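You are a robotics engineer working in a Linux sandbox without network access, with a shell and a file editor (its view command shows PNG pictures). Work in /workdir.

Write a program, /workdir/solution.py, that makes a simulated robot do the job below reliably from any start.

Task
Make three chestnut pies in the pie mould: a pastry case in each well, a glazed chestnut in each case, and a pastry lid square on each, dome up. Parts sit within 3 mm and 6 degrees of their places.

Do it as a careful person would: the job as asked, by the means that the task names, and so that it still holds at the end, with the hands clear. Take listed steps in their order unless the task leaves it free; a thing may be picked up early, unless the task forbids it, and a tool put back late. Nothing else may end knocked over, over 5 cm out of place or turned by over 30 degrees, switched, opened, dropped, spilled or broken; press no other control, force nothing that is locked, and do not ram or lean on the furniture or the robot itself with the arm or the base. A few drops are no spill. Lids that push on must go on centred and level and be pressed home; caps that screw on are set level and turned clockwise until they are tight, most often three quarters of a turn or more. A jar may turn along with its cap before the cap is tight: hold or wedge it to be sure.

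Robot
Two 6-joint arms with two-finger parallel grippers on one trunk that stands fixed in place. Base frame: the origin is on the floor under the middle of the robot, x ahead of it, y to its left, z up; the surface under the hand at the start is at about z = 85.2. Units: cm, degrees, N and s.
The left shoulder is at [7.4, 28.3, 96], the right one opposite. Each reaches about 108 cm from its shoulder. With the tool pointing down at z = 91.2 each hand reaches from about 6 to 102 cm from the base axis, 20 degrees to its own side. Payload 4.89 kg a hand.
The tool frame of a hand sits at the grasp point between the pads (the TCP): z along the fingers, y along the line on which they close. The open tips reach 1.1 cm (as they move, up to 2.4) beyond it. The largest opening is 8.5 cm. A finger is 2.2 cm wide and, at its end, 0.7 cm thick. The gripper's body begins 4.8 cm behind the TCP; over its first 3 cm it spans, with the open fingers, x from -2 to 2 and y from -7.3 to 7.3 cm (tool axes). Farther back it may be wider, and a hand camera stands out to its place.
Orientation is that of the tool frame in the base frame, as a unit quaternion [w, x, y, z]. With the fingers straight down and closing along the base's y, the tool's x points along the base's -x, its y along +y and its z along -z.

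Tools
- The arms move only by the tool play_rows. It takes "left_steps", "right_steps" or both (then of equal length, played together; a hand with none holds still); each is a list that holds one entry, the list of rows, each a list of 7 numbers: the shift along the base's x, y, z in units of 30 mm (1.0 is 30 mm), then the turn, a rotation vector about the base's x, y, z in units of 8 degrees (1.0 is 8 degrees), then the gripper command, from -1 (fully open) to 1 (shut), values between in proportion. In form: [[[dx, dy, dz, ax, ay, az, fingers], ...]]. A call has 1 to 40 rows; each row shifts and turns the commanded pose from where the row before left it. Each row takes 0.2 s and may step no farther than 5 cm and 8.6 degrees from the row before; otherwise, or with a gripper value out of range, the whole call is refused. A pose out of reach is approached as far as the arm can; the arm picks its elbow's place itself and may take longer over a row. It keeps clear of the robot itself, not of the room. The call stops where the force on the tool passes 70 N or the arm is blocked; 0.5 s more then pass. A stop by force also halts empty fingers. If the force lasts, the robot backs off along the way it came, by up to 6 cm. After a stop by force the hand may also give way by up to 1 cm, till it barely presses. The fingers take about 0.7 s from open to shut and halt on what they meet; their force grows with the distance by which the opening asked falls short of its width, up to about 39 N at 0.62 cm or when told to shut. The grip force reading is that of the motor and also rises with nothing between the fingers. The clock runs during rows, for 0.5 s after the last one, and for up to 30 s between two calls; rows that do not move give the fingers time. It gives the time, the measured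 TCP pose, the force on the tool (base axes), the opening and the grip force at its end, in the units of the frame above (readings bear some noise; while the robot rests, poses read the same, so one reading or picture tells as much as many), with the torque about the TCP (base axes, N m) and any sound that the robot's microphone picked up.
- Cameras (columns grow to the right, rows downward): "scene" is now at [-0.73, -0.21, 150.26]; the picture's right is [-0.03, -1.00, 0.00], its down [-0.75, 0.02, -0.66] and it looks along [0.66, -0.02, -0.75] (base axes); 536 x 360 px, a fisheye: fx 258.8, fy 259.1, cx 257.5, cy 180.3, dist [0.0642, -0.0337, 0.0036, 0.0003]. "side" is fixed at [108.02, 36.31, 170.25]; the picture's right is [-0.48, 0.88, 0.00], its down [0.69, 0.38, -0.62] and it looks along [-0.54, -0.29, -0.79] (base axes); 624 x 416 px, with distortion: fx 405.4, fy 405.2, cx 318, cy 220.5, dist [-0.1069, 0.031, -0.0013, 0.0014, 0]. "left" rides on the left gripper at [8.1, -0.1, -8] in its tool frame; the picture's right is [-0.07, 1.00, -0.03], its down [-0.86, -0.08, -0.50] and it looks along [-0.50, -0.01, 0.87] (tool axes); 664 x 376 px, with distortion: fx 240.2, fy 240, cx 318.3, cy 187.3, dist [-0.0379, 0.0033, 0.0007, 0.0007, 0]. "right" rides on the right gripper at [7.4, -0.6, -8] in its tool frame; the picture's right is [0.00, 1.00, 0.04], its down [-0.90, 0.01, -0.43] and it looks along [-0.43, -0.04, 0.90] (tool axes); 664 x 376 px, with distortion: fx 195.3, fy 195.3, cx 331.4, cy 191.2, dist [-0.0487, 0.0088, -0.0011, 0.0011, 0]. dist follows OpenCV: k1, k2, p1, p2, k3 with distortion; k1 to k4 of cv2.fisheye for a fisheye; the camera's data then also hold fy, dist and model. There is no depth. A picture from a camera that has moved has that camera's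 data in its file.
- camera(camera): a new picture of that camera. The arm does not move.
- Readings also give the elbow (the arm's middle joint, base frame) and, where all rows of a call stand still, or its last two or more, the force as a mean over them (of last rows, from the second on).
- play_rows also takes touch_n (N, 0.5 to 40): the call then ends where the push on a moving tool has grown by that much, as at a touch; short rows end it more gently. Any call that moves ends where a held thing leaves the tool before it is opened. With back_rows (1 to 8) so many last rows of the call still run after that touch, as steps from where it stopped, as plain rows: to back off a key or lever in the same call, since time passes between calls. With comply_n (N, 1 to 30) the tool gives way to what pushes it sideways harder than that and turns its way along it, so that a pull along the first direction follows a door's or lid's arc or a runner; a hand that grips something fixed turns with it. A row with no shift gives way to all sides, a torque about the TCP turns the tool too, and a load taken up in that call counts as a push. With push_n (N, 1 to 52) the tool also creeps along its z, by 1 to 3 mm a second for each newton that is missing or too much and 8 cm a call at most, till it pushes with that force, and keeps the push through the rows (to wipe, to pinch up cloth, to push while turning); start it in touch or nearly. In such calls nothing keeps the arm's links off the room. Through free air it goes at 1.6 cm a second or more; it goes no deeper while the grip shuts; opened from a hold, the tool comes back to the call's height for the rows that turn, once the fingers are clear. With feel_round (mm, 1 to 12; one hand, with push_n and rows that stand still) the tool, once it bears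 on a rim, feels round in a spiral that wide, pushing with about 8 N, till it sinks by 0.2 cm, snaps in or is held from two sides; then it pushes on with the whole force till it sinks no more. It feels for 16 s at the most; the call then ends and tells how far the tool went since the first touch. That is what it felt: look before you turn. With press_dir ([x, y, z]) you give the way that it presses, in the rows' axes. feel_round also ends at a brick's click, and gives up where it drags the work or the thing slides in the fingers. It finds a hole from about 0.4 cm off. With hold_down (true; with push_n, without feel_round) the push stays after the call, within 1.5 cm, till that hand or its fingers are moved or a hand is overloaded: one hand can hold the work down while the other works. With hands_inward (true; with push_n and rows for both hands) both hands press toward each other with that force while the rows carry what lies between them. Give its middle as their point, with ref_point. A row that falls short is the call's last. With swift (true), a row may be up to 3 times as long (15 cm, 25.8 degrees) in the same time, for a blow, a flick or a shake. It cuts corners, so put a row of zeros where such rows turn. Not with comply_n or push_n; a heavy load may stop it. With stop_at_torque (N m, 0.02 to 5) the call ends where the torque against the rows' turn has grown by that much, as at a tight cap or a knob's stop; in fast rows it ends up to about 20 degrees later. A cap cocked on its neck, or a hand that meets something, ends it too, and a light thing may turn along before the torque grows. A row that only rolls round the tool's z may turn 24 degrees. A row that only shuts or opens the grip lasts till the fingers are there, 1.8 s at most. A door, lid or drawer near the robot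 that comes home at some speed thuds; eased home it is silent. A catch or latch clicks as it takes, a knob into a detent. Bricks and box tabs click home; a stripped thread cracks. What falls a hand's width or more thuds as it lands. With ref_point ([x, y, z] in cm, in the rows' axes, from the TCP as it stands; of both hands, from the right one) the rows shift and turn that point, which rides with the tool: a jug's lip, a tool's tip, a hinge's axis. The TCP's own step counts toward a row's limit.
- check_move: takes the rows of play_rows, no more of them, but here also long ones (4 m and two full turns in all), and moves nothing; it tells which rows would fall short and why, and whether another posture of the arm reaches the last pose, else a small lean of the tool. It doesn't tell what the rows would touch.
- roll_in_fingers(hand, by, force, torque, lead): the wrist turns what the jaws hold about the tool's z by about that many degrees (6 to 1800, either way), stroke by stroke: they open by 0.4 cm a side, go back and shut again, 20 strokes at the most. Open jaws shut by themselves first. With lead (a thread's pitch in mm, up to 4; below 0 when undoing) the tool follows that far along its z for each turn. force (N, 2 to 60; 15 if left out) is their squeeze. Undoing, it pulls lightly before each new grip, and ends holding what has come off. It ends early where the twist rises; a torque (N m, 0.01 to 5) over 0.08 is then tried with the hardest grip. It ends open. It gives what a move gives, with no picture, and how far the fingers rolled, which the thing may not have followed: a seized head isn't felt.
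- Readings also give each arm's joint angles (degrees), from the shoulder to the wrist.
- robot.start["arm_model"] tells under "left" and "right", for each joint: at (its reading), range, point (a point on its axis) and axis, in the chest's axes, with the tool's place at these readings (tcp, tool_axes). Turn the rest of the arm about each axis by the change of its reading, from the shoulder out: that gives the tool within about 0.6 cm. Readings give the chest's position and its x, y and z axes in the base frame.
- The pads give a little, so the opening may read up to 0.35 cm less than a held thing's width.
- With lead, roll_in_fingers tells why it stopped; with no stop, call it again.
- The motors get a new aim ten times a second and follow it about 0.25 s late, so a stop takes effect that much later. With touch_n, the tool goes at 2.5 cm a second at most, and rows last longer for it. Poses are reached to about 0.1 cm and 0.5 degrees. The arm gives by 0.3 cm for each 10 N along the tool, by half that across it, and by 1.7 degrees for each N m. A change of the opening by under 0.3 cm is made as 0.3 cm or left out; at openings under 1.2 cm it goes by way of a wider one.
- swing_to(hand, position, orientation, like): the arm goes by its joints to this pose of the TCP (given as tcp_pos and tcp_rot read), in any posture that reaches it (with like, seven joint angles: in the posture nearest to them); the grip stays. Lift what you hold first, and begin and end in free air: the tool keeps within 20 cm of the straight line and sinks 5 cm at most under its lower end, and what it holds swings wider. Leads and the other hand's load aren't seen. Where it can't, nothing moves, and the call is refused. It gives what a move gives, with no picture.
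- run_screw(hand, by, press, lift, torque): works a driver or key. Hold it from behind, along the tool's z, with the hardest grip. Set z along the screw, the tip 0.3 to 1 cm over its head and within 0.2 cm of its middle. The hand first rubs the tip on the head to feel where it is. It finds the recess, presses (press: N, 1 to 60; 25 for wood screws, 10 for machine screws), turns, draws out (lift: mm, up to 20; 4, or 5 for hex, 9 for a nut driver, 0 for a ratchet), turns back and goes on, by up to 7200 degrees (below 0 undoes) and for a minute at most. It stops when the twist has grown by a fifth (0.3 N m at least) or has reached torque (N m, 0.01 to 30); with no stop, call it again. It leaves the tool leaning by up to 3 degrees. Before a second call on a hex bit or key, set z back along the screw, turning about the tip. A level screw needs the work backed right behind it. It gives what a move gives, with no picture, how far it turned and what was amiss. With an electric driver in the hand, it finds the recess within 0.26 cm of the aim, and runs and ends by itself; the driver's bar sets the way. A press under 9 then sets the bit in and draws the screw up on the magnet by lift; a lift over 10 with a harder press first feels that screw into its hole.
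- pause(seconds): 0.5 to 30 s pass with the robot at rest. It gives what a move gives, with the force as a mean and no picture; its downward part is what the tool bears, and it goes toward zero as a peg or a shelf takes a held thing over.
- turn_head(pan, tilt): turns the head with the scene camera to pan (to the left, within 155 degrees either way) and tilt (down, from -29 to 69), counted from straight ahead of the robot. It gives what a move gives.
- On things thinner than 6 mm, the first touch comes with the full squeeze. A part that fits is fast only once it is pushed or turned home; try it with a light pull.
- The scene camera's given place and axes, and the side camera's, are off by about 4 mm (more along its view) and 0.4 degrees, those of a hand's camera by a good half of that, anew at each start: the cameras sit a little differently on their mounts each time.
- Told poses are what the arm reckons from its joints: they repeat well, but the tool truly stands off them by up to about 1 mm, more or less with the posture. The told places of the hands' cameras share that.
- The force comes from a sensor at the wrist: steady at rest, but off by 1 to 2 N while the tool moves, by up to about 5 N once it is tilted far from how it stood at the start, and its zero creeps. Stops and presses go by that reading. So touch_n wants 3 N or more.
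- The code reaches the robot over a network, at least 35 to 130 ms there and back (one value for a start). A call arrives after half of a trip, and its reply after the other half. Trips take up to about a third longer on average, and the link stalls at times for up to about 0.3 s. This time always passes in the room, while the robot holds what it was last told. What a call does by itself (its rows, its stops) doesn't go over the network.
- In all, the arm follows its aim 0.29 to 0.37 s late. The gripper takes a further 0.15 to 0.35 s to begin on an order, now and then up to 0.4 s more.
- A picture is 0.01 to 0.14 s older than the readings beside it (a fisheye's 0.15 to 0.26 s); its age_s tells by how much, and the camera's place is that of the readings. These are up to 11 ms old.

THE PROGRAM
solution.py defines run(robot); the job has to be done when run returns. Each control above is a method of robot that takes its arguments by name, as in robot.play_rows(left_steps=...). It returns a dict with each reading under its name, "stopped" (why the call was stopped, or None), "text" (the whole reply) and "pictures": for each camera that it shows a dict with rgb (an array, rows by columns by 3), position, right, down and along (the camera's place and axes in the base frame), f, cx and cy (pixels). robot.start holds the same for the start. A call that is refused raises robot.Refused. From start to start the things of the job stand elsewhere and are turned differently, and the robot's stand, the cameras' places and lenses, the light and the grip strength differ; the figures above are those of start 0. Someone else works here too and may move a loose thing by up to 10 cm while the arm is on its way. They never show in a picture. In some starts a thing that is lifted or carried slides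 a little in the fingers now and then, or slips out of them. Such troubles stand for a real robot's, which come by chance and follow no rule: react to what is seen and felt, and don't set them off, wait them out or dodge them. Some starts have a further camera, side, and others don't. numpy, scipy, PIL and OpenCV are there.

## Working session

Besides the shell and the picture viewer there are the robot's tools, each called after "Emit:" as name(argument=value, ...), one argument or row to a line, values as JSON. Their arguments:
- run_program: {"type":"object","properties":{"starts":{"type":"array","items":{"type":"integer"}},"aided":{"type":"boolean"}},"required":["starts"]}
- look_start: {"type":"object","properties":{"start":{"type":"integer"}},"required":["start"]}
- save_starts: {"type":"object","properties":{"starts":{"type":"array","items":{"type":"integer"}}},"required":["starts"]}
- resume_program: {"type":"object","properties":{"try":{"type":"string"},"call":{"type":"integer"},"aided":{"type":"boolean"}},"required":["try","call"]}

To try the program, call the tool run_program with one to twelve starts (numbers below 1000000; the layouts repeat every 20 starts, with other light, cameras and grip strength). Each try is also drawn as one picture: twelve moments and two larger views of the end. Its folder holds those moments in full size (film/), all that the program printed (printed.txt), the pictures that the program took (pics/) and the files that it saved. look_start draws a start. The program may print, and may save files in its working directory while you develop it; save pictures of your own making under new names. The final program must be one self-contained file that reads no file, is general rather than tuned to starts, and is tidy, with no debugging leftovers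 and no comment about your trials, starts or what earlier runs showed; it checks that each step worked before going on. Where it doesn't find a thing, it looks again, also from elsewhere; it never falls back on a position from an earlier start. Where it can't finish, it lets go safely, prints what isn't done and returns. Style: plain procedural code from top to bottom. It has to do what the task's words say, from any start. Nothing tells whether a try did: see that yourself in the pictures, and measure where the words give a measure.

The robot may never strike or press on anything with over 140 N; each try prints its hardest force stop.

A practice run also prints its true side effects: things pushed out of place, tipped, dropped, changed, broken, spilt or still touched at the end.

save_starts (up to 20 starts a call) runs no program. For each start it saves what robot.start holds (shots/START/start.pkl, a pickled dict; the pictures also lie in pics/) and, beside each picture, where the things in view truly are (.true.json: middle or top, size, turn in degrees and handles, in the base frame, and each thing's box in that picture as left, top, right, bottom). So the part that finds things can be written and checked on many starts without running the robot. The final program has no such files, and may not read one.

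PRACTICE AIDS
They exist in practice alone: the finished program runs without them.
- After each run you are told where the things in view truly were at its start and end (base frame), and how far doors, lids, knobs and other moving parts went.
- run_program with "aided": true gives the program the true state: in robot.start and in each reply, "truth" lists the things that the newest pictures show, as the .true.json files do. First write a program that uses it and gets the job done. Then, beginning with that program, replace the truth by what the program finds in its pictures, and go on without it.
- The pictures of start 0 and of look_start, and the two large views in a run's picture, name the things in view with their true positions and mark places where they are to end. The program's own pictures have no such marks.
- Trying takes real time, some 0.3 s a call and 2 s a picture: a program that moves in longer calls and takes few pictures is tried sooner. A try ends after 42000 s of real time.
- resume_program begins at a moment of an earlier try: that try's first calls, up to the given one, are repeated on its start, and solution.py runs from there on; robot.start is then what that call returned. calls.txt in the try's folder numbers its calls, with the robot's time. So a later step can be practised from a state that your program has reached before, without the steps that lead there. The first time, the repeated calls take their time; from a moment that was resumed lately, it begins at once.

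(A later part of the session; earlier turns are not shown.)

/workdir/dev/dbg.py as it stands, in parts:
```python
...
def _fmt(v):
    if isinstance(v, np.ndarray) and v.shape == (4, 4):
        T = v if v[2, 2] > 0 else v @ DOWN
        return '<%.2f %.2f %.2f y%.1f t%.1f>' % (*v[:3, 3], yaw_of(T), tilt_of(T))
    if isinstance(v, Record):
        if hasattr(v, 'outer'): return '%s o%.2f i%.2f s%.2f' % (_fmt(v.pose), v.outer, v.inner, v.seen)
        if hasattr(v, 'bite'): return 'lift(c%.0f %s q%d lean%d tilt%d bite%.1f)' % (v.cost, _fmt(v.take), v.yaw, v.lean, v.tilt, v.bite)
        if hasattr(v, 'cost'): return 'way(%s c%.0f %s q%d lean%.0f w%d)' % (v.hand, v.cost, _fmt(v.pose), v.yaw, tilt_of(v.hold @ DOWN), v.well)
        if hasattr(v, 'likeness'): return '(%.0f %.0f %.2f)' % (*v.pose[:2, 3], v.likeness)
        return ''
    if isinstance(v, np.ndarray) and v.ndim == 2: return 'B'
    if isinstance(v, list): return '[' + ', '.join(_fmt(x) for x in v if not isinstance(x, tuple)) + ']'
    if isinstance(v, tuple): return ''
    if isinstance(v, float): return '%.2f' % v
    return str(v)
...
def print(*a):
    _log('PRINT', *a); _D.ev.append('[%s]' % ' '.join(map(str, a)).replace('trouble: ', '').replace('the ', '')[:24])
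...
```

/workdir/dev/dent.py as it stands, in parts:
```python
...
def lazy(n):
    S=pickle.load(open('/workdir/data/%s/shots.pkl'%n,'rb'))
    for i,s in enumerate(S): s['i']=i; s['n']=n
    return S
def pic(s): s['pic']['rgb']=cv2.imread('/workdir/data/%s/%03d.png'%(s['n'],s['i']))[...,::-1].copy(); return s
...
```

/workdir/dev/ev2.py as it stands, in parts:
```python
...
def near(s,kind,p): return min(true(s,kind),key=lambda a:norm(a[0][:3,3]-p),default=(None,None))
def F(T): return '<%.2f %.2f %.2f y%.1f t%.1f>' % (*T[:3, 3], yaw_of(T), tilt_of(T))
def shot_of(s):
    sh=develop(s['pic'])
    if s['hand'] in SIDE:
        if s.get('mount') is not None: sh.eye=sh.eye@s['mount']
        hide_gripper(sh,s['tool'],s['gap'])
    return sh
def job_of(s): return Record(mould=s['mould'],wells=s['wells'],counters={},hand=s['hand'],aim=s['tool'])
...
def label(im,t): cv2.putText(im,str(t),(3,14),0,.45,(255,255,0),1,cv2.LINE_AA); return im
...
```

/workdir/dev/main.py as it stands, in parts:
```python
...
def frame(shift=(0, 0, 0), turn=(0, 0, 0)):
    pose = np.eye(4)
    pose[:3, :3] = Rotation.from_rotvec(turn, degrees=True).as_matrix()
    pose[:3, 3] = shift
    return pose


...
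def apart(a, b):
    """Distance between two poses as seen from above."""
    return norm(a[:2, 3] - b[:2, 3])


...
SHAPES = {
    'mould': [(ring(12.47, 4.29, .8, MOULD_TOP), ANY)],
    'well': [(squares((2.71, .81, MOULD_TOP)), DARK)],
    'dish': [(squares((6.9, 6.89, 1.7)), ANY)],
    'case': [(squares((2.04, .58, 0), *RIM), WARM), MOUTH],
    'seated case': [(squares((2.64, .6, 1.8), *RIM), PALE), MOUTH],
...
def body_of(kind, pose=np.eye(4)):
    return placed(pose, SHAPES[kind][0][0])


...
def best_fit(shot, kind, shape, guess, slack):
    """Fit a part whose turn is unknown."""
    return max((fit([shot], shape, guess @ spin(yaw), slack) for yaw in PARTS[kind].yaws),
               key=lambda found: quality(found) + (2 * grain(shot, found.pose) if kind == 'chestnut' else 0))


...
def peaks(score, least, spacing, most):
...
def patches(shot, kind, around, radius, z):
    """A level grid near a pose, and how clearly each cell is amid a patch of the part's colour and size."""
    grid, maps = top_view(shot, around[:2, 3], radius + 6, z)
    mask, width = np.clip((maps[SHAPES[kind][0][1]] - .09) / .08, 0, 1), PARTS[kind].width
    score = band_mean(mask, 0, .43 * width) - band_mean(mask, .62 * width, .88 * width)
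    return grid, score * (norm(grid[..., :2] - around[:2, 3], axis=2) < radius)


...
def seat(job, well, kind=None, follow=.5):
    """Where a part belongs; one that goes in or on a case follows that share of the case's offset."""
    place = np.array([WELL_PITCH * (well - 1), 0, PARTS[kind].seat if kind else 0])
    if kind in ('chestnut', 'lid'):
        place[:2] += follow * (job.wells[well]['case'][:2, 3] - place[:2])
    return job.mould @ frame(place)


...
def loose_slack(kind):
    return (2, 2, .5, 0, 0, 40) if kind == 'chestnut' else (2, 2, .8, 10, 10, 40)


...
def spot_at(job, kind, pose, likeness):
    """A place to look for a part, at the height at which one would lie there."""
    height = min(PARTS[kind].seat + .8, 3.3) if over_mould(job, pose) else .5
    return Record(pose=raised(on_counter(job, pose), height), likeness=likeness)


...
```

```bash
cd /workdir/dev && sed -n 800,1190p main.py
```

```text
def pick(job, kind, way, shot):
    """Look again from just above the part and take it; False if it has to be looked for anew."""
    hand = way.pose @ spin(way.yaw) @ way.hold
    travel(job, above(job, raised(hand, 2.4), 6.6))
    close = snap(job)
    found = fit([shot, close], SHAPES[kind], way.pose, loose_slack(kind))
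    if not sure(found) or not sure(fit([close], SHAPES[kind], found.pose, np.zeros(6), [.25])):
        return False
    hand = settled(found.pose) @ spin(way.yaw) @ way.hold
    dish = spot_dish(shot, found.pose, counter(job)) if kind == 'chestnut' else None
    if dish is not None and norm((fingertips(hand, PARTS[kind].wide) - dish[:3, 3])[:, :2], axis=1).max() > 5.8:
        if draw_inward(job, found.pose, dish):
            return False
    close_on(job, kind, hand)
    job.taken_at = job.left_at = hand
    if kind != 'chestnut' and tilt_of(found.pose) < 3 and not over_mould(job, found.pose):
        job.cleared.append(levelled(found.pose))
    return True


def in_hand(job, kind, way, shot):
    """The tool in the held part's frame, as the shot shows it; as it was planned if the shot is unclear."""
    squeeze = 1 if kind == 'chestnut' else (reading(job, 'finger_gap') + .1) / PARTS[kind].width
    shape = moved(np.diag([1, squeeze, 1, 1]) @ spin(-way.yaw), SHAPES[kind])
    slack = (.4, .1, .25, 0, 0, 4) if kind == 'chestnut' else (.4, .1, .25, 2, 6, 2)
    guess = tool(job) @ inv(way.hold)
    fits = [fit([shot], shape, guess @ frame((x, 0, z)), slack, NARROW) for x in (0, -.5, .5) for z in (0, -.4)]
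    found = max(fits, key=lambda f: quality(f) - .3 * norm((f.pose - guess)[:3, 3]))
    hide(shot, placed(found.pose, 1.05 * shape[0][0]))
    return inv(found.pose) @ tool(job) if found.outer > .3 and found.inner > .5 else way.hold


def place(job, kind, way):
    """Carry the held part over its well, see how it hangs and set it in; False if it didn't get there."""
    part = PARTS[kind]
    for _ in range(3):
        move(job, above(job, raised(job.aim, 1), part.carry + way.hold[2, 3]), pace=1.5)
        cost, _, yaw = best_put(job, job.hand, kind, way.hold, [way.well])
        if cost >= OUT_OF_REACH or not holding(job):
            break
        move(job, raised(seat(job, way.well, kind), part.carry - part.seat) @ spin(yaw) @ way.hold, pace=3)
        if not holding(job):
            break
        shot = snap(job)
        hold = in_hand(job, kind, way, shot)
        if not track_mould(job, shot):
            follow_mould(job)
            continue
        if kind == 'chestnut':
            hold = frame(placed(spin(-way.yaw), LEAD) + (hold - way.hold)[:3, 3] * (1, 0, 0)) @ way.hold
        hand = seat(job, way.well, kind) @ spin(yaw) @ hold
        gap = reading(job, 'finger_gap')
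        hand = job.left_at = raised(hand, max(0, counter(job) + part.floor - fingertips(hand, gap)[:, 2].min()))
        if move(job, raised(hand, .9), pace=.4, feel=True) > .35 or move(job, hand, pace=.12, feel=True) > .35:
            continue
        let_go(job, kind)
        return True
    put_back(job, kind)
    job.slipped = kind
    return False


# ---------------------------------------------------------------- checking and correcting

def colour_at(shot, points):
    return np.median(sample(shot.rgb, project(shot, points)), (0, 1))


def bring_out_red(shot, case):
    """Count colours from that of this case, and redness in a way that keeps its shaded inside dark."""
    shot.rgb /= colour_at(shot, placed(case, [squares((2.5, .7, CASE_HEIGHT))]))
    shot.maps[RED][:] = shot.rgb @ (5, -5, 0)


def inspect(job, kind, well):
    """Measure from above how the part lies in its well; None unless it lies flat at its seat's height."""
    yaws = sorted((wrap(yaw_of(job.mould) + yaw) for yaw in QUARTERS),
                  key=lambda yaw: abs(yaw - yaw_of(job.aim @ DOWN)) - 2 * abs(wrap(yaw - yaw_of(job.mould), 180)))
    for _ in range(2):
        shot = look(job, raised(seat(job, well), 3), 15, yaws)
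        if track_mould(job, shot, but=well):
            break
        follow_mould(job)
    flat, shape = (1, 1, 0, 0, 0, 40), SHAPES.get('seated ' + kind, SHAPES[kind])
    if kind == 'chestnut':
        case = fit([shot], SHAPES['seated case'], job.mould @ job.wells[well]['case'], flat, NARROW)
        if sure(case):
            job.wells[well]['case'] = inv(job.mould) @ case.pose
        bring_out_red(shot, job.mould @ job.wells[well]['case'])
    found = best_fit(shot, kind, shape, seat(job, well, kind), flat)
    if kind == 'chestnut':
        red, green, _ = colour_at(shot, placed(found.pose, skin(SLICES[2:-2], range(45, 136, 15))))
        return found.pose if red / green + found.outer / 5 > 1.25 else None
    free = fit([shot], shape, found.pose, (1, 1, .5, 8, 8, 20))
    # A pastry that is a little out of shape seems to lie too low, and tilted as well.
    rise = (free.pose - found.pose)[2, 3]
    lies_flat = -.9 < rise < .35 and tilt_of(free.pose) + 8 * min(rise, 0) < 6.5
    return found.pose if sure(free) and lies_flat and (kind == 'case' or free.inner > .7) else None


def adjust(job, kind, well, pose):
    """Take hold of a pastry that lies a little off and ease it to its place."""
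    part, target = PARTS[kind], seat(job, well, kind)
    pose = frame(pose[:3, 3]) @ spin(yaw_of(target) + wrap(yaw_of(pose) - yaw_of(target), 90))
    hand = easiest(job, [pose @ spin(yaw) for yaw in QUARTERS], part.grip + .12, part.shut)
    travel(job, raised(hand, 2.4), part.wide)
    close_on(job, kind, hand)
    goal = target @ inv(pose) @ hand
    move(job, raised(goal, .3), pace=.2, feel=True)
    move(job, goal, pace=.12, feel=True)
    let_go(job, kind)


def nudge(job, well, chestnut, side, push):
    """Push the chestnut's crown in from one side with the back of a finger, the other being outside the case."""
    axes = frame((job.mould @ job.wells[well]['case'])[:3, 3]) @ spin(yaw_of(job.mould) + side)
    end = np.clip(placed(inv(axes) @ chestnut, CROWN)[0] + CROWN_RADIUS - push, .3, 1.4)
    gap, depth = max(1.4, 2.3 - end), CASE_HEIGHT - .95
    begin = easiest(job, [axes @ frame((2.1 + gap / 2, 0, 0)) @ spin(yaw) for yaw in (90, 270)], depth, gap)
    travel(job, raised(begin, 1.3), gap)
    move(job, begin, pace=.12, feel=True)
    move(job, frame((end - 1.4) * axes[:3, 0]) @ begin, pace=.12, feel=True)
    move(job, raised(begin, 1.5), pace=.5)


def check(job, kind, well, limit=GOOD):
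    """See how the part sits, correct it until it is at its place, and enter it as done."""
    pose, further = inspect(job, kind, well), dict.fromkeys(QUARTERS, 0)
    for count in range(9):
        if pose is None or misfit(job, kind, well, pose) < (limit if count < 5 else FAIR):
            break
        if kind == 'chestnut':
            side = round(np.degrees(np.arctan2(*(inv(seat(job, well, kind)) @ pose)[1::-1, 3])) / 90) * 90 % 360
            nudge(job, well, pose, side, offset(job, well, pose, side) + further[side])
            pose = inspect(job, kind, well)
            further[side] += 0 if pose is None else .7 * offset(job, well, pose, side)
        else:
            adjust(job, kind, well, pose)
            pose = inspect(job, kind, well)
    if pose is not None:
        job.wells[well][kind] = inv(job.mould) @ pose
    return pose is not None


def offset(job, well, chestnut, side):
    return (inv(seat(job, well, 'chestnut') @ spin(side)) @ chestnut)[0, 3]


# ---------------------------------------------------------------- setting fallen parts upright

def strays(job, kind, around, near):
    """The patches of the part's colour near a pose that no part that lies as it should accounts for."""
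    shot, found = look(job, around, 32, slant=.33), []
    known = in_mould(job) + [body_of(name, pose) for name, pose in near + loose_parts(job, kind, shot, around)]
    view = hide_surroundings(shot, SHAPES[kind][0][1], known)
    while len(found) < 3 and (middle := spot_stray([view], kind, on_counter(job, around), 13)) is not None:
        found.append(middle)
        view = without(view, [body_of(kind, raised(middle, -1))])
    return found


def survey(job, kind, around, known):
    """Measure from three sides how a part lies, whichever way up; None if there is no such part."""
    shots = [look(job, around, 17, roll=roll, slant=.7) for roll in (0, -100, 100)]
    middle = spot_stray([without(shot, known) for shot in shots], kind, on_counter(job, around), .7 * PARTS[kind].width)
    if middle is None:
        return None
    centre = frame((0, 0, body_of(kind)[:, 2].max() / 2))
    shape, slack = moved(inv(centre), SHAPES[kind]), (1, 1, 1, 25, 25, 25)
    guesses = [middle @ spin(side) @ frame(turn=(0, tilt, 0)) @ spin(yaw)
               for side, tilt, yaw in product(range(0, 360, 60), range(0, 180, 32), PARTS[kind].yaws[::2])]
    rough = sorted((fit(shots, shape, guess, slack, WIDE[:5]) for guess in guesses), key=quality)
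    found = max((fit(shots, shape, f.pose, slack, NARROW) for f in rough[-12:]), key=quality)
    return found.pose @ inv(centre) if found.outer > .45 and max(found.outer, found.inner) > .68 else None


def plan_lift(job, kind, pose, others):
    """The grip on a fallen part that lets the wrist turn it farthest toward upright.

    angle is the fingers' lean against the part, bite how far they reach past its waist.
    """
    part, outlines, options = PARTS[kind], obstacles(job, others), []
    ground = max(counter(job), body_of(kind, pose)[:, 2].min())
    yaws = range(0, 360, 30) if kind == 'chestnut' else QUARTERS
    for yaw, angle, bite in product(yaws, range(-180, 180, 5), (.7, .45, .2, 0, -.3, -.6)):
        take = pose @ spin(yaw) @ frame((0, 0, part.waist), (0, angle, 0)) @ raised(DOWN, tip(part.shut) - bite)
        firm = bite >= .2 - .9 * abs(np.sin(np.radians(angle))) * (kind != 'chestnut')
        if not firm or tilt_of(take @ DOWN) > 46 or take[2, 0] < -.38:
            continue
        lean = np.clip(angle, -20, 60)
        cost = effort(job.hand, take) + .1 * abs(angle - lean) + .03 * (tilt_of(take @ DOWN) + abs(lean)) - 2 * bite
        cost += 10 * abs(take[2, 1]) + 25 * crowding(take, part.wide, outlines) + 15 * failures_of(job, take)
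        cost += 60 * max(0, ground + .05 - fingertips(take, part.shut)[:, 2].min())
        options.append(Record(cost=cost, take=take, yaw=yaw, lean=lean, tilt=lean - angle, bite=bite,
                              hold=frame([*-pose[:2, 3], -ground]) @ take))
    return min(options, key=lambda option: option.cost)


def rolling(kind, lift, place):
    """Tool poses that set the part down and roll it over its edge, turning it between the pads."""
    part, hands = PARTS[kind], []
    tilts = np.linspace(lift.tilt, np.clip(lift.tilt, -25, 25), 1 + int(abs(lift.tilt) / 15))
    body = body_of(kind, spin(-lift.yaw)) - (0, 0, part.waist)
    heights = np.array([-placed(frame(turn=(0, tilt, 0)), body)[:, 2].min() for tilt in tilts])
    run = np.cumsum(heights * np.radians(np.diff(tilts, prepend=tilts[0])))
    press = np.linspace(.2, .5, len(tilts)) * (abs(lift.tilt) > 60)
    for x, z in zip(run - .6 * run[-1], heights - press):
        hand = place @ frame((x, 0, z), (0, lift.lean, 0)) @ raised(DOWN, tip(part.shut) - lift.bite)
        hands.append(raised(hand, max(0, place[2, 3] + .15 - fingertips(hand, part.shut)[:, 2].min())))
    return hands


def plan_landing(job, kind, lift, others):
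    """Tool poses that lay the lifted part down on a place from which a pastry was taken.

    A chestnut rolls over only one way; one that faces the other way is just turned round for now.
    """
    bodies, options = np.vstack([*others, body_of('mould', job.mould)]), []
    turn_round = kind == 'chestnut' and lift.tilt > 60
    for place, yaw in product(job.cleared, range(0, 360, 15)):
        if turn_round:
            hands, last = [place @ spin(yaw) @ lift.hold], place @ spin(yaw + 180) @ lift.hold
        else:
            hands = rolling(kind, lift, place @ spin(yaw))
            last = raised(hands[-1], 4)
        room = min(norm((bodies - at[:3, 3])[:, :2], axis=1).min() for at in (place, hands[0] @ frame((0, 0, -6))))
        cost = effort(job.hand, hands[0]) + effort(job.hand, last) + max(0, 8 - room) + apart(place, lift.take) / 30
        if cost + lift.cost < OUT_OF_REACH:
            options.append(Record(cost=cost, hands=hands))
    if not options:
        raise RuntimeError(f'a fallen {kind} is out of reach')
    return min(options, key=lambda option: option.cost).hands


def set_upright(job, kind, pose, others):
    lift = plan_lift(job, kind, pose, others)
    hands = plan_landing(job, kind, lift, others)
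    travel(job, above(job, lift.take @ frame((0, 0, -5))), PARTS[kind].wide)
    close_on(job, kind, lift.take)
    job.taken_at = lift.take
    move(job, above(job, lift.take, 11), pace=1)
    move(job, above(job, hands[0], 10.5), pace=2.5)
    if holding(job):
        job.taken_at = job.left_at = hands[0]
        move(job, raised(hands[0], 1), pace=.5, feel=True)
        for hand in hands:
            move(job, hand, pace=.3, feel=True)
        let_go(job, kind)
    job.taken_at = None


def rescue(job, kind, suspect, others):
    """Set the part at this place upright; False if there is none, or only a chestnut that lies well."""
    pose = survey(job, kind, suspect, others + in_mould(job))
    # An upright chestnut fits as well squarely upside down, but it can't come to rest so.
    if pose is None or (kind == 'chestnut' and not 15 < tilt_of(pose) < 168):
        return False
    job.left_at = pose
    set_upright(job, kind, pose, others)
    if kind == 'lid' and over_mould(job, pose):
        for well in open_wells(job, kind):
            check(job, 'chestnut', well, FAIR)
    return True


# ---------------------------------------------------------------- the job

def spot_at(job, kind, pose, likeness):
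    """A place to look for a part, at the height at which one would lie there."""
    height = min(PARTS[kind].seat + .8, 3.3) if over_mould(job, pose) else .5
    return Record(pose=raised(on_counter(job, pose), height), likeness=likeness)


def sightings(job, kind):
    """Lists of places at which a loose part may lie: one for each overview, and the mould itself."""
    for count, shot in enumerate(overviews(job)):
        found = spot_parts(shot, kind, frame((58, 10, counter(job) + .5)), 58, (2, 2, 0, 0, 0, 40))
        spots = [spot_at(job, kind, f.pose, f.inner if kind == 'case' else f.outer - .2)
                 for f in found if f.outer > .33 and not over_mould(job, f.pose)]
        yield [spot for spot in spots if spot.likeness > .2 or count > 0]
        if count == 0:
            yield [spot_at(job, kind, seat(job, well), 1) for well in range(3)]


def go_to_spot(job, kind, spots):
    """Take the likeliest of the spots off the list and get the hand ready that suits it best."""
    best = max(spot.likeness for spot in spots)
    _, index, hand = min((plan(job, hand, kind, spot.pose, open_wells(job, kind)).cost + 5 * (hand != job.hand)
                          + 5 * (hand not in job.counters), index, hand)
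                         for index, spot in enumerate(spots) if spot.likeness > best - .15 for hand in SIDE)
    use(job, hand)
    if hand not in job.counters:
        calibrate(job)
    job.mould[2, 3] = counter(job)
    return spots.pop(index)


def bring(job, kind, spots):
    """Take a close look at one of the spots; set a fallen part there upright, or bring one to a well."""
    spot, wells = go_to_spot(job, kind, spots), open_wells(job, kind)
    shot = look(job, spot.pose, 21)
    near, ways = loose_parts(job, kind, shot, spot.pose), []
    for name, pose in near:
        if name == kind:
            under = [well for well in wells if apart(pose, seat(job, well)) < 2]
            ways.append(plan(job, job.hand, kind, pose, under or wells, neighbours(near, pose)))
    way = min(ways, key=lambda way: way.cost + .3 * apart(way.pose, spot.pose) - 100 * over_mould(job, way.pose),
              default=None)
    spots[:] = [other for other in spots if all(apart(other.pose, seen.pose) > 2.5 for seen in ways)]
    spots += [spot_at(job, kind, seen.pose, 1) for seen in ways if seen is not way]
    if way is None or job.slipped == kind:
        # From above, a chestnut looks much the same whichever way up it lies.
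        suspects = [way.pose] if way and kind == 'chestnut' else strays(job, kind, spot.pose, near)
        if any(rescue(job, kind, suspect, neighbours(near, suspect)) for suspect in suspects):
            return
    if way:
        deliver(job, kind, way, shot)


def deliver(job, kind, way, shot):
    """Get the part to its place. One that goes missing on the way may have fallen into any well."""
    job.left_at = way.pose
    done = apart(way.pose, seat(job, way.well)) < .9 and check(job, kind, way.well)
    if not done and way.cost < OUT_OF_REACH and pick(job, kind, way, shot):
        wells = [way.well] if place(job, kind, way) else open_wells(job, kind)
        done = any(check(job, kind, well) for well in wells)
        job.slipped = job.slipped if done else kind
    if done:
        job.left_at = None


def next_step(job, kind, spots, search):
    """Find what is needed and work on one spot; True if there is nowhere left to look."""
    if not job.mould_seen:
        find_mould(job)
    if job.mould_seen and not spots:
        spots += next(filter(None, search), [])
    if not job.mould_seen or not spots:
        return True
    bring(job, kind, spots)
    return False


def fill(job, kind, spots):
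    """Give each well that is ready for it a part of this kind, looking at these spots first."""
    search, steps = sightings(job, kind), 0
    while open_wells(job, kind) and steps < 30:
        wanted, job.left_at = len(open_wells(job, kind)), None
        if attempt(job, next_step, kind, spots, search):
            return
        if job.taken_at is not None:
            job.slipped = kind
            attempt(job, put_back, kind)
        if job.left_at is not None:
            spots.append(spot_at(job, kind, job.left_at, 1 + (job.slipped == kind)))
        steps += 1
        if len(open_wells(job, kind)) < wanted:
            search, steps = sightings(job, kind), 0


def review(job, kind):
    """Check the parts of this kind once more; gives the spots of those that no longer sit right."""
    spots = []
    for well, content in enumerate(job.wells):
        if content.pop(kind, None) is not None and not attempt(job, check, kind, well, FAIR):
            spots.append(spot_at(job, kind, seat(job, well), 2))
    return spots


def run(robot):
    job = Record(robot=robot, readings=dict(robot.start), hand=None, parked=True, gap=OPEN, aim=None,
                 taken_at=None, left_at=None, slipped=None, failed_grips=[], cleared=[],
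                 mounts={hand: np.eye(4) for hand in SIDE}, counters={},
                 mould=frame((60, 10, COUNTER_GUESS)), mould_seen=False, wells=[{}, {}, {}])
    job.mould_search = overviews(job)
    use(job, 'right')
    attempt(job, use, 'left')
    for kind in PARTS:
        fill(job, kind, [])
        fill(job, kind, review(job, kind))
    attempt(job, park)
    for well, content in enumerate(job.wells):
        for kind in PARTS:
            if kind not in content:
                print(f'not done: no {kind} at its place in well {well + 1}')
            elif misfit(job, kind, well, job.mould @ content[kind]) > TOLERANCE:
                print(f'not done: the {kind} in well {well + 1} is off its place')
```

```bash
cd /workdir && cp dev/main.py solution.py; cd dev; cat ds.py; python3 -c "
from dent import *
S=lazy('043_start417')
ims=[]
for i in (194,195,196,197,198):
    s=pic(S[i]); ims.append(label(s['pic']['rgb'].copy(),'%d %s'%(i,s['tag'])))
ims.append(ims[0]*0)
cv2.imwrite('/workdir/v/a417.png',np.vstack([np.hstack(ims[i:i+2]) for i in (0,2,4)])[...,::-1])
for t in S[196]['truth']: print(t['name'],t['centre'],t['yaw'],t['tilt'])
"
```

```text
import pickle, glob, cv2, numpy as np, os
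def load(name):
    d=glob.glob('/workdir/data/*'+str(name))[-1]
    S=pickle.load(open(d+'/shots.pkl','rb'))
    for i,s in enumerate(S):
        s['pic']['rgb']=cv2.imread('%s/%03d.png'%(d,i))[...,::-1].copy(); s['i']=i
    return S
def sheet(ims,n,path,scale=1):
    h=max(i.shape[0] for i in ims); w=max(i.shape[1] for i in ims)
    out=np.zeros((h*((len(ims)+n-1)//n),w*n,3),np.uint8)
    for k,i in enumerate(ims):
        if i.ndim==2: i=np.dstack([i]*3)
        out[k//n*h:k//n*h+i.shape[0],k%n*w:k%n*w+i.shape[1]]=i
    if scale!=1: out=cv2.resize(out,None,fx=scale,fy=scale,interpolation=cv2.INTER_AREA if scale<1 else cv2.INTER_CUBIC)
    cv2.imwrite(path,out[...,::-1])
import json
def starts():
    for d in sorted(glob.glob('/workdir/shots/*'),key=lambda d:int(d.split('/')[-1])):
        st=pickle.load(open(d+'/start.pkl','rb'))
        for c,p in st['pictures'].items():
            yield dict(start=int(d.split('/')[-1]),hand=c,pic=p,tag='start',truth=json.load(open('%s/pics/000_%s.true.json'%(d,c)))['things'],r=st)
def runpics(name):
    out=[]
    for f in sorted(glob.glob('/workdir/runs/*%s/pics/*.json'%name)):
        b=os.path.basename(f)
        if b.startswith('000') or 'true' in b: continue
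        p=json.load(open(f)); p['rgb']=cv2.imread(f[:-5]+'.png')[...,::-1].copy(); p['name']=b[:-5]; out.append(p)
    return out
pie mould [69.1, -10.9, 85.5] -132.0 0
pastry case [74.7, -4.8, 86.2] -132.0 0
glazed chestnut [74.6, -4.9, 86.2] 45.0 0
pastry lid [69.3, -11.0, 88.6] 138.0 0
pastry case [69.2, -11.0, 86.2] -42.0 0
glazed chestnut [63.6, -17.1, 86.2] 53.0 0
pastry lid [74.7, -4.9, 88.6] 48.0 0
pastry case [63.6, -17.0, 86.2] -41.0 0
glazed chestnut [69.2, -11.0, 86.2] 37.0 0
pastry lid [65.6, -16.7, 88.4] -41.0 16
green board [51.4, -22.8, 84.7] 51.0 0
shallow chestnut dish [51.8, -3.1, 85.2] 32.0 0
small pan support [92.7, -22.3, 87.0] 60.0 0
blue board [80.9, 7.5, 84.7] 44.0 0
large pan support [93.0, -41.9, 87.1] 36.0 0
```

View /workdir/v/a417.png

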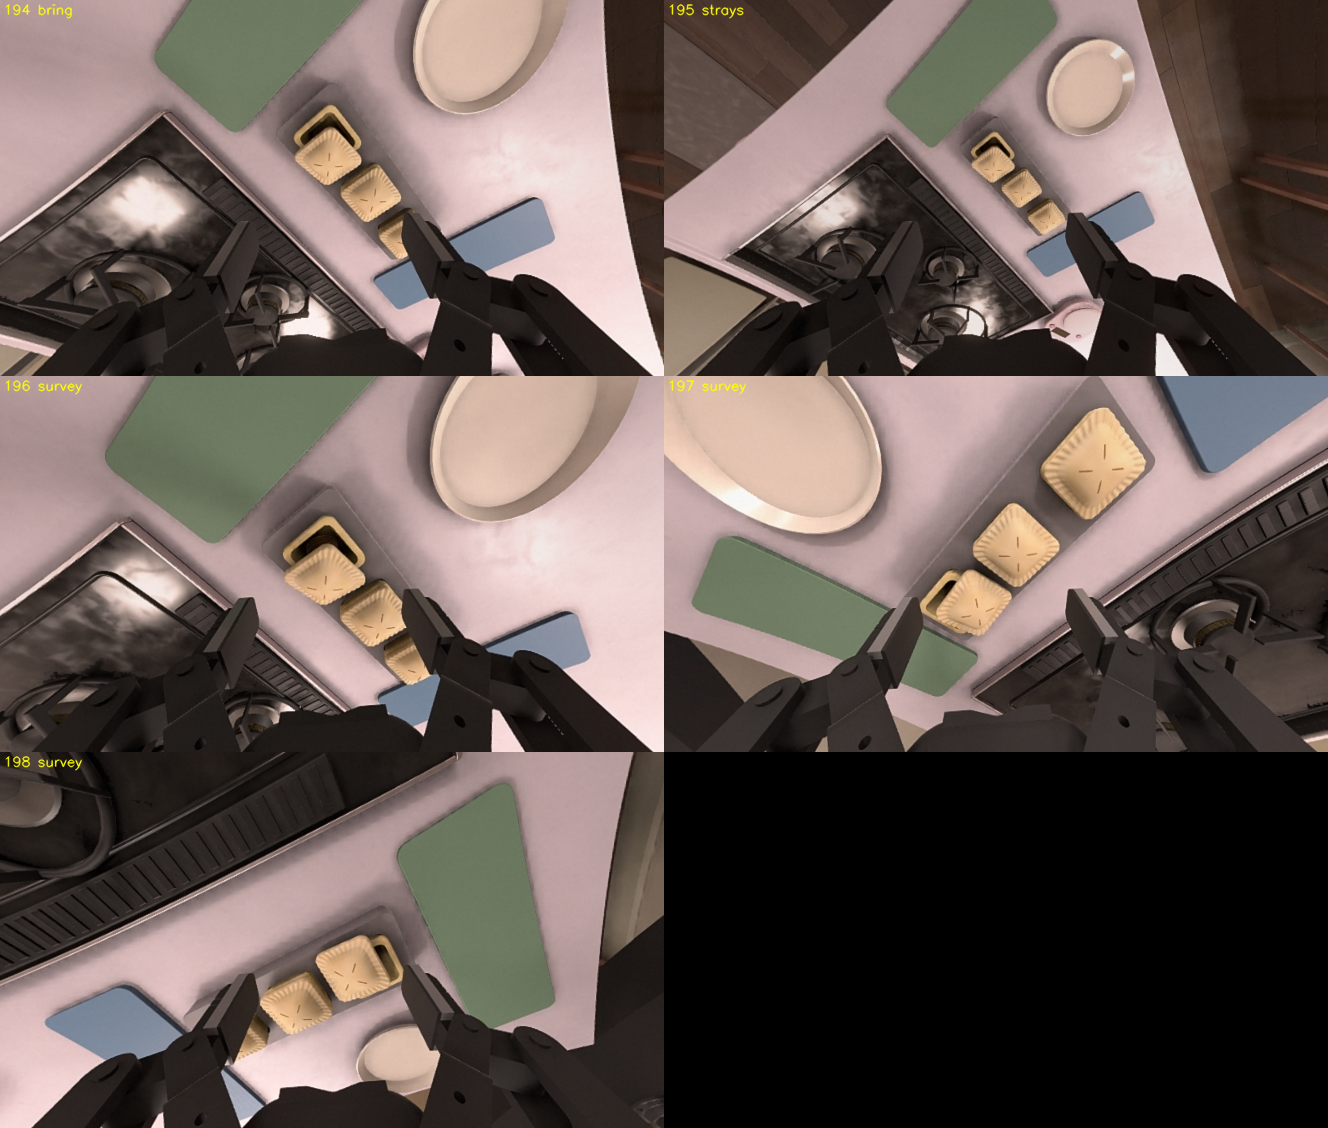

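```bash
cd /workdir/dev; cat > t47.py <<'E'
from dent import *
S=lazy('043_start417')
for s in S[150:199]:
    if s['tag'] not in('bring','strays'): continue
    T,t=near(s,'lid',np.array((65.6,-16.7,87.5)))
    if t is None or not t['tilt'] or apart(T,frame((65.6,-16.7,0)))>1: continue
    sh=shot_of(pic(s)); j=job_of(s); ar=spot_at(j,'lid',seat(j,0),1).pose
    g,sc=patches(sh,'lid',ar,14,ar[2,3]+body_of('lid')[:,2].mean())
    print(s['i'],s['tag'],t['centre'],t['tilt'])
    for c in peaks(sc,.2,2.8,12):
        f=best_fit(sh,'lid',SHAPES['lid'],frame([*g[c][:2],ar[2,3]]),loose_slack('lid'))
        if apart(f.pose,T)<4: print('   ',g[c],round(sc[c],2),F(f.pose),'o%.2f i%.2f'%(f.outer,f.inner))
E
python3 t47.py; grep -n "true t15" /workdir/runs/033_start418/log.txt
```

```text
151 bring [65.6, -16.7, 88.4] 16
    [ 63.85 -17.1   88.41] 0.78 <63.51 -16.90 87.53 y45.5 t7.8> o0.44 i0.46
152 strays [65.6, -16.7, 88.4] 16
    [ 63.6  -16.85  88.41] 0.73 <63.37 -16.82 87.63 y45.8 t3.3> o0.45 i0.23
156 bring [65.6, -16.7, 88.4] 16
    [ 64.35 -16.6   88.41] 0.74 <64.03 -16.40 87.85 y41.8 t6.1> o0.36 i0.29
157 strays [65.6, -16.7, 88.4] 16
    [ 64.1  -16.6   88.41] 0.71 <64.11 -16.88 87.60 y54.9 t1.6> o0.27 i0.25
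162 bring [65.6, -16.7, 88.4] 16
163 strays [65.6, -16.7, 88.4] 16
    [ 63.85 -16.85  88.41] 0.65 <64.19 -17.14 87.62 y45.4 t2.7> o0.63 i0.32
165 bring [65.6, -16.7, 88.4] 16
    [ 65.1  -17.35  88.41] 0.66 <64.44 -16.90 87.54 y50.5 t2.2> o0.46 i0.16
166 strays [65.6, -16.7, 88.4] 16
    [ 64.6  -17.1   88.41] 0.62 <64.18 -17.29 87.52 y39.3 t5.4> o0.52 i0.19
169 bring [65.6, -16.7, 88.4] 16
170 strays [65.6, -16.7, 88.4] 16
172 bring [65.6, -16.7, 88.4] 16
173 strays [65.6, -16.7, 88.4] 16
182 bring [65.6, -16.7, 88.4] 16
183 strays [65.6, -16.7, 88.4] 16
184 bring [65.6, -16.7, 88.4] 16
185 strays [65.6, -16.7, 88.4] 16
    [ 64.42 -16.85  88.43] 0.72 <64.33 -16.99 87.71 y56.4 t3.2> o0.22 i0.30
189 bring [65.6, -16.7, 88.4] 16
    [ 64.42 -16.85  88.43] 0.79 <64.48 -16.81 87.48 y32.4 t6.2> o0.29 i0.30
190 strays [65.6, -16.7, 88.4] 16
    [ 63.92 -17.1   88.43] 0.71 <64.13 -16.90 87.57 y60.9 t2.9> o0.30 i0.29
194 bring [65.6, -16.7, 88.4] 16
    [ 63.92 -17.1   88.43] 0.74 <64.09 -16.99 87.29 y60.8 t2.1> o0.30 i0.47
195 strays [65.6, -16.7, 88.4] 16
    [ 63.17 -17.35  88.43] 0.68 <63.50 -17.08 87.70 y52.5 t2.3> o0.41 i0.20
499:1026    survey [61.36 24.08 86.07] (none true t15 d2.3)
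542:1093    survey [61.67 23.7  86.07] (none true t15 d2.4)
555:1120    survey [61.63 23.88 86.07] (none true t15 d2.4)
```

```bash
cd /workdir/dev; cat t34.py; cat dbg.py; cat faults.py 2>/dev/null; cat mk.sh mkf.sh mkres.sh; cat ed.py; nproc; ls /workdir/data | wc -l; du -sh /workdir/data
```

```text
# loose parts in 'bring' and 'pick' pictures against truth
from ev2 import *; import sys, collections
E=collections.defaultdict(list); miss=collections.Counter()
for n in runs(*sys.argv[1:]):
    S=load(n); c=0
    for a,s in enumerate(S):
        if s['tag']!='bring' or S[a+1]['tag']!='pick': continue
        sh=shot_of(s); cl=shot_of(S[a+1]); z=s['mould'][2,3]; M=true(s,'mould'); p=S[a+1]['tool'][:3,3]
        dz=z-M[0][0][2,3] if M else 0
        k,(T,t)=min(((k,near(S[a+1],k,p)) for k in PARTS if true(S[a+1],k)),key=lambda x:norm(x[1][0][:2,3]-p[:2]))
        if k=='chestnut' or t['tilt']: continue
        Fs=[f for f in spot_parts(sh,k,frame([*p[:2],z+.5]),5,loose_slack(k)) if apart(f.pose,T)<2]
        if not Fs or not sure(Fs[0]): print('missed',n,a,k,[(f.outer,f.inner) for f in Fs]); continue
        f=fit([sh,cl],SHAPES[k],settled(Fs[0].pose),loose_slack(k)); g=fit([cl],SHAPES[k],f.pose,np.zeros(6),[.25])
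        e=(f.pose-T)[:3,3]; E[k].append([*(S[a+1]['tool'][:3,:3].T@e)[:2],e[2]-dz,tilt_of(f.pose),Fs[0].outer,Fs[0].inner,g.outer,g.inner])
for k,A in E.items():
    A=np.array(A); print(k,len(A),'\n mean',A.mean(0),'\n sd',A.std(0),'\n min',A.min(0),'\n max',A.max(0))


# ---- development wrappers
import os, pickle, functools, traceback
np.set_printoptions(precision=2, suppress=True, linewidth=170)
_D = Record(n=0, shots=[], job=None, log=open('log.txt', 'w'), ev=[], goal=None)
def _fmt(v):
    if isinstance(v, np.ndarray) and v.shape == (4, 4):
        T = v if v[2, 2] > 0 else v @ DOWN
        return '<%.2f %.2f %.2f y%.1f t%.1f>' % (*v[:3, 3], yaw_of(T), tilt_of(T))
    if isinstance(v, Record):
        if hasattr(v, 'outer'): return '%s o%.2f i%.2f s%.2f' % (_fmt(v.pose), v.outer, v.inner, v.seen)
        if hasattr(v, 'bite'): return 'lift(c%.0f %s q%d lean%d tilt%d bite%.1f)' % (v.cost, _fmt(v.take), v.yaw, v.lean, v.tilt, v.bite)
        if hasattr(v, 'cost'): return 'way(%s c%.0f %s q%d lean%.0f w%d)' % (v.hand, v.cost, _fmt(v.pose), v.yaw, tilt_of(v.hold @ DOWN), v.well)
        if hasattr(v, 'likeness'): return '(%.0f %.0f %.2f)' % (*v.pose[:2, 3], v.likeness)
        return ''
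    if isinstance(v, np.ndarray) and v.ndim == 2: return 'B'
    if isinstance(v, list): return '[' + ', '.join(_fmt(x) for x in v if not isinstance(x, tuple)) + ']'
    if isinstance(v, tuple): return ''
    if isinstance(v, float): return '%.2f' % v
    return str(v)
def _log(*a): _print('%.0f' % _D.job.readings['clock'], *a, file=_D.log, flush=True)
_print = print
def print(*a):
    _log('PRINT', *a); _D.ev.append('[%s]' % ' '.join(map(str, a)).replace('trouble: ', '').replace('the ', '')[:24])
_BIG = 'bring pick place nudge adjust draw_inward put_back calibrate follow_mould find_mould review survey set_upright'.split()
def _wrap(name):
    if name not in globals(): return
    f = globals()[name]
    def g(*a, **k):
        if name in _BIG: _log(name.upper(), *[_fmt(x) for x in a])
        if name in _BIG and name not in ('pick', 'place'): _D.ev.append({'bring': a[1][:2] if name == 'bring' else '', 'review': '/', 'nudge': 'N', 'adjust': 'A', 'follow_mould': 'F', 'draw_inward': 'D', 'calibrate': 'C', 'find_mould': 'M'}.get(name, {'put_back': '', 'survey': 'S', 'set_upright': 'U'}.get(name, name)))
        r = f(*a, **k); j = _D.job
        if name in ('spot_parts', 'spot_mould', 'spot_dish', 'pick', 'place', 'check'):
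            if not (name == 'spot_parts' and not r): _log('  ', name, a[1] if name == 'spot_parts' else '', '->', _fmt(r if name != 'spot_parts' else [x for x in r if quality(x) > .9]))
            if name in ('pick', 'place', 'check') and not r and _D.ev[-1] != 'D': _D.ev.append('!' + name)
        if name == 'in_hand': _log('   in_hand', _fmt(a[2].hold @ inv(r)), _fmt(_D.best)[-18:], reading(j, 'finger_gap'), reading(j, 'finger_force'))
        if name == 'plan_lift': _log('   plan_lift', _fmt(r)); _D.ev.append('(c%.0f l%d r%d)' % (r.cost, r.lean, r.tilt))
        if name == 'spot_stray': _log('   stray', _fmt(r))
        if name == 'survey':
            at = a[2] if r is None else r @ frame((0, 0, body_of(a[1])[:, 2].max() / 2))
            T = [t for s in _D.shots[-3:] for t in s['truth'] or [] if t['name'].endswith(a[1])]; t = min(T, key=lambda t: norm(t['centre'] - at[:3, 3]), default=None)
            text = '(%s%s)' % ('none' if r is None else 't%.0f' % tilt_of(r), '' if t is None else ' true t%d d%.1f' % (t['tilt'], norm(t['centre'] - at[:3, 3])))
            _log('   survey', at[:3, 3], text); _D.ev.append(text); _D.shots[-1]['survey'] = a[1:]
        if name == 'track_mould': _log('   track', r, _fmt(_D.last))
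        if name == 'calibrate': _log('   calibrated', _fmt(j.mould), j.mounts[j.hand][:3, 3])
        if name == 'inspect': _log('   inspect', a[1:], _fmt(inv(seat(j, a[2])) @ r) if r is not None else None, _fmt(_D.last)[-37:], 'TRUE', _true(a[1], seat(j, a[2], a[1]), [_D.shots[-1]]))
        if name == 'move': _D.goal = a[1]
        if name == 'grip': _log('   grip %.2f' % a[1], reading(j, 'finger_gap'), reading(j, 'finger_force'), reading(j, 'ft_force'), _fmt(tool(j)), 'err', (tool(j) - _D.goal)[:3, 3])
        if name == 'play' and r:
            _log('   STOP', r[:70], reading(j, 'ft_force'), _fmt(tool(j)), reading(j, 'finger_gap'), reading(j, 'finger_force'))
            if abs(np.array(a[1])).max() and _D.ev[-2:] != ['C', 'F']: _D.ev.append('slip' if 'left the tool' in r else 'touch')
        if name == 'fit':
            _D.last = r
            if _D.best is None or quality(r) > quality(_D.best): _D.best = r
        return r
    globals()[name] = g
def _true(kind, at, shots):
    for s in shots[::-1]:
        T = s['truth'] or []; M = [t for t in T if t['name'] == 'pie mould']
        P = [t for t in T if t['name'].endswith(kind) and norm(np.array(t['centre'][:2]) - at[:2, 3]) < 2.5]
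        if M and P:
            yaw = M[0]['yaw'] + np.clip(wrap(yaw_of(at) - M[0]['yaw'], 180), -.5, .5); yaw = yaw_of(at) + wrap(yaw - yaw_of(at), 180)
            d = placed(inv(frame(M[0]['centre'], (0, 0, yaw))), P[0]['centre']); d[0] = wrap(d[0], 8.2); d[2] -= {'case': .75, 'chestnut': .75, 'lid': 3.1}[kind]
            return np.r_[d, wrap(P[0]['yaw'] - yaw, 90), P[0]['tilt']]
for _n in _BIG + 'plan_lift spot_stray spot_parts spot_mould spot_dish check in_hand track_mould inspect grip play fit move'.split(): _wrap(_n)
_use, _run = use, run
def use(job, hand): _D.job = job; _use(job, hand)
def run(robot):
    d = '/workdir/data/' + os.path.basename(os.getcwd()); os.makedirs(d, exist_ok=True)
    def camera(camera):
        r = robot.camera(camera=camera); p = r['pictures'][camera]; j = _D.job; _D.best = None
        cv2.imwrite('%s/%03d.png' % (d, len(_D.shots)), p['rgb'][..., ::-1])
        tag = [f.name for f in traceback.extract_stack() if f.name not in ('g', 'camera', 'snap', 'look', '<listcomp>', '<genexpr>')][-1]
        _log('  pic', len(_D.shots), tag)
        _D.shots.append(dict(tag=tag, hand=camera, pic={k: v for k, v in p.items() if k != 'rgb'}, truth=r.get('truth'), tool=tool(j), gap=reading(j, 'finger_gap'), mount=j.mounts.get(camera), mould=j.mould.copy(), wells=[dict(w) for w in j.wells], clock=j.readings['clock'], state=dict(mounts=dict(j.mounts), counters=dict(j.counters), cleared=list(j.cleared))))
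        pickle.dump(_D.shots, open(d + '/shots.pkl', 'wb'))
        return r
    _run(Record(start=robot.start, Refused=robot.Refused, play_rows=robot.play_rows, pause=robot.pause, camera=camera))
    _print(' '.join(filter(None, _D.ev)).replace(' (', '(').replace('touch', 'T').replace(' !place', '')[:1000]); j = _D.job; camera('scene'); out = []; ok = True
    for k in PARTS:
        for w in range(3):
            t = _true(k, seat(j, w), _D.shots)
            out.append('--' if t is None else '%.2f' % norm(t[:3]) + ('/y%.0f' % t[3] if abs(t[3]) > 3 else '') + ('/t%d' % t[4] if t[4] else ''))
            ok &= t is not None and norm(t[:3]) < .3 and t[4] < 6 and (k == 'chestnut' or abs(t[3]) < 6)
        out.append('|')
    _print('OK' if ok else 'BAD', *out, len(_D.shots), 'pics')


# ---- fault injection
_F = Record(rng=np.random.default_rng(int(os.getcwd().split('start')[-1]) + int(os.path.basename(os.getcwd())[:3])), left=None, kind=None, row=None)
_move3, _place3 = move, place
def place(job, kind, way):
    _F.left = dict(FAULTS) if _F.left is None else _F.left
    _F.kind = kind if _F.left.get(kind, 0) and _F.rng.random() < .6 else None
    return _place3(job, kind, way)
def move(job, goal, pace=4, feel=False):
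    if pace == 3 and _F.kind:
        kind, _F.kind, r = _F.kind, None, _F.rng; _F.left[kind] -= 1
        a, b = split(job.aim), split(goal); d = max(1, norm((a - b)[:2])); gap = job.gap
        if r.random() < FAULTS.get('tilted', .4) and d > 14:
            at = raised(join(b + (a - b) * r.uniform(10, d - 3) / d), 3) @ frame(turn=(0, r.uniform(45, 70), 0))
            at = min((frame(at[:3, 3]) @ spin(y) @ frame(-at[:3, 3]) @ at for y in range(0, 360, 30)), key=lambda p: effort(job.hand, p))
            _move3(job, raised(job.aim, 3)); _move3(job, at); grip(job, 8); _move3(job, levelled(at @ DOWN) @ DOWN); _D.ev.append('DROP')
        else:
            u = max(0, 1 - r.uniform(0, 9) / d); v = max(0, u - 9 / d); _move3(job, join(a + (b - a) * v))
            step = (b - a)[:3] * (u - v) / 4; rows = [[*map(float, step / 3), 0, 0, 0, 1 - 2 * (gap + 1.2 * (k > 0)) / OPEN] for k in range(4)]
            job.readings.update(job.robot.play_rows(**{job.hand + '_steps': [rows]})); job.aim = tool(job); grip(job, gap + 1.2); _D.ev.append('drop')
        job.left_at = job.aim; job.gap = gap; _log('FAULT', _fmt(job.aim))
    return _move3(job, goal, pace, feel)
cd /workdir; cat dev/main.py dev/dbg.py > solution.py; python -c "import ast;ast.parse(open('solution.py').read())"
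cd /workdir; (cat dev/main.py dev/dbg.py dev/faults.py; echo "FAULTS = dict($1)") > solution.py; python -c "import ast;ast.parse(open('solution.py').read())"
cd /workdir; (cat dev/main.py dev/dbg.py dev/res.py $2; echo "RESUME = $1") > solution.py; python -c "import ast;ast.parse(open('solution.py').read())"
class Ed:
    def __init__(s,p='/workdir/dev/main.py'): s.p=p; s.t=open(p).read()
    def rep(s,a,b):
        assert s.t.count(a)==1,(s.t.count(a),a); s.t=s.t.replace(a,b)
    def fn(s,name,text):
        import re
        a=s.t.index('\ndef %s('%name)+1; m=re.search(r'\n\n\n',s.t[a:]); b=a+m.start()+1 if m else len(s.t)
        s.t=s.t[:a]+text.strip('\n')+'\n'+s.t[b:] if text else s.t[:a]+s.t[b+2:]
    def save(s): open(s.p,'w').write(s.t)
2
44
1.6G	/workdir/data
```

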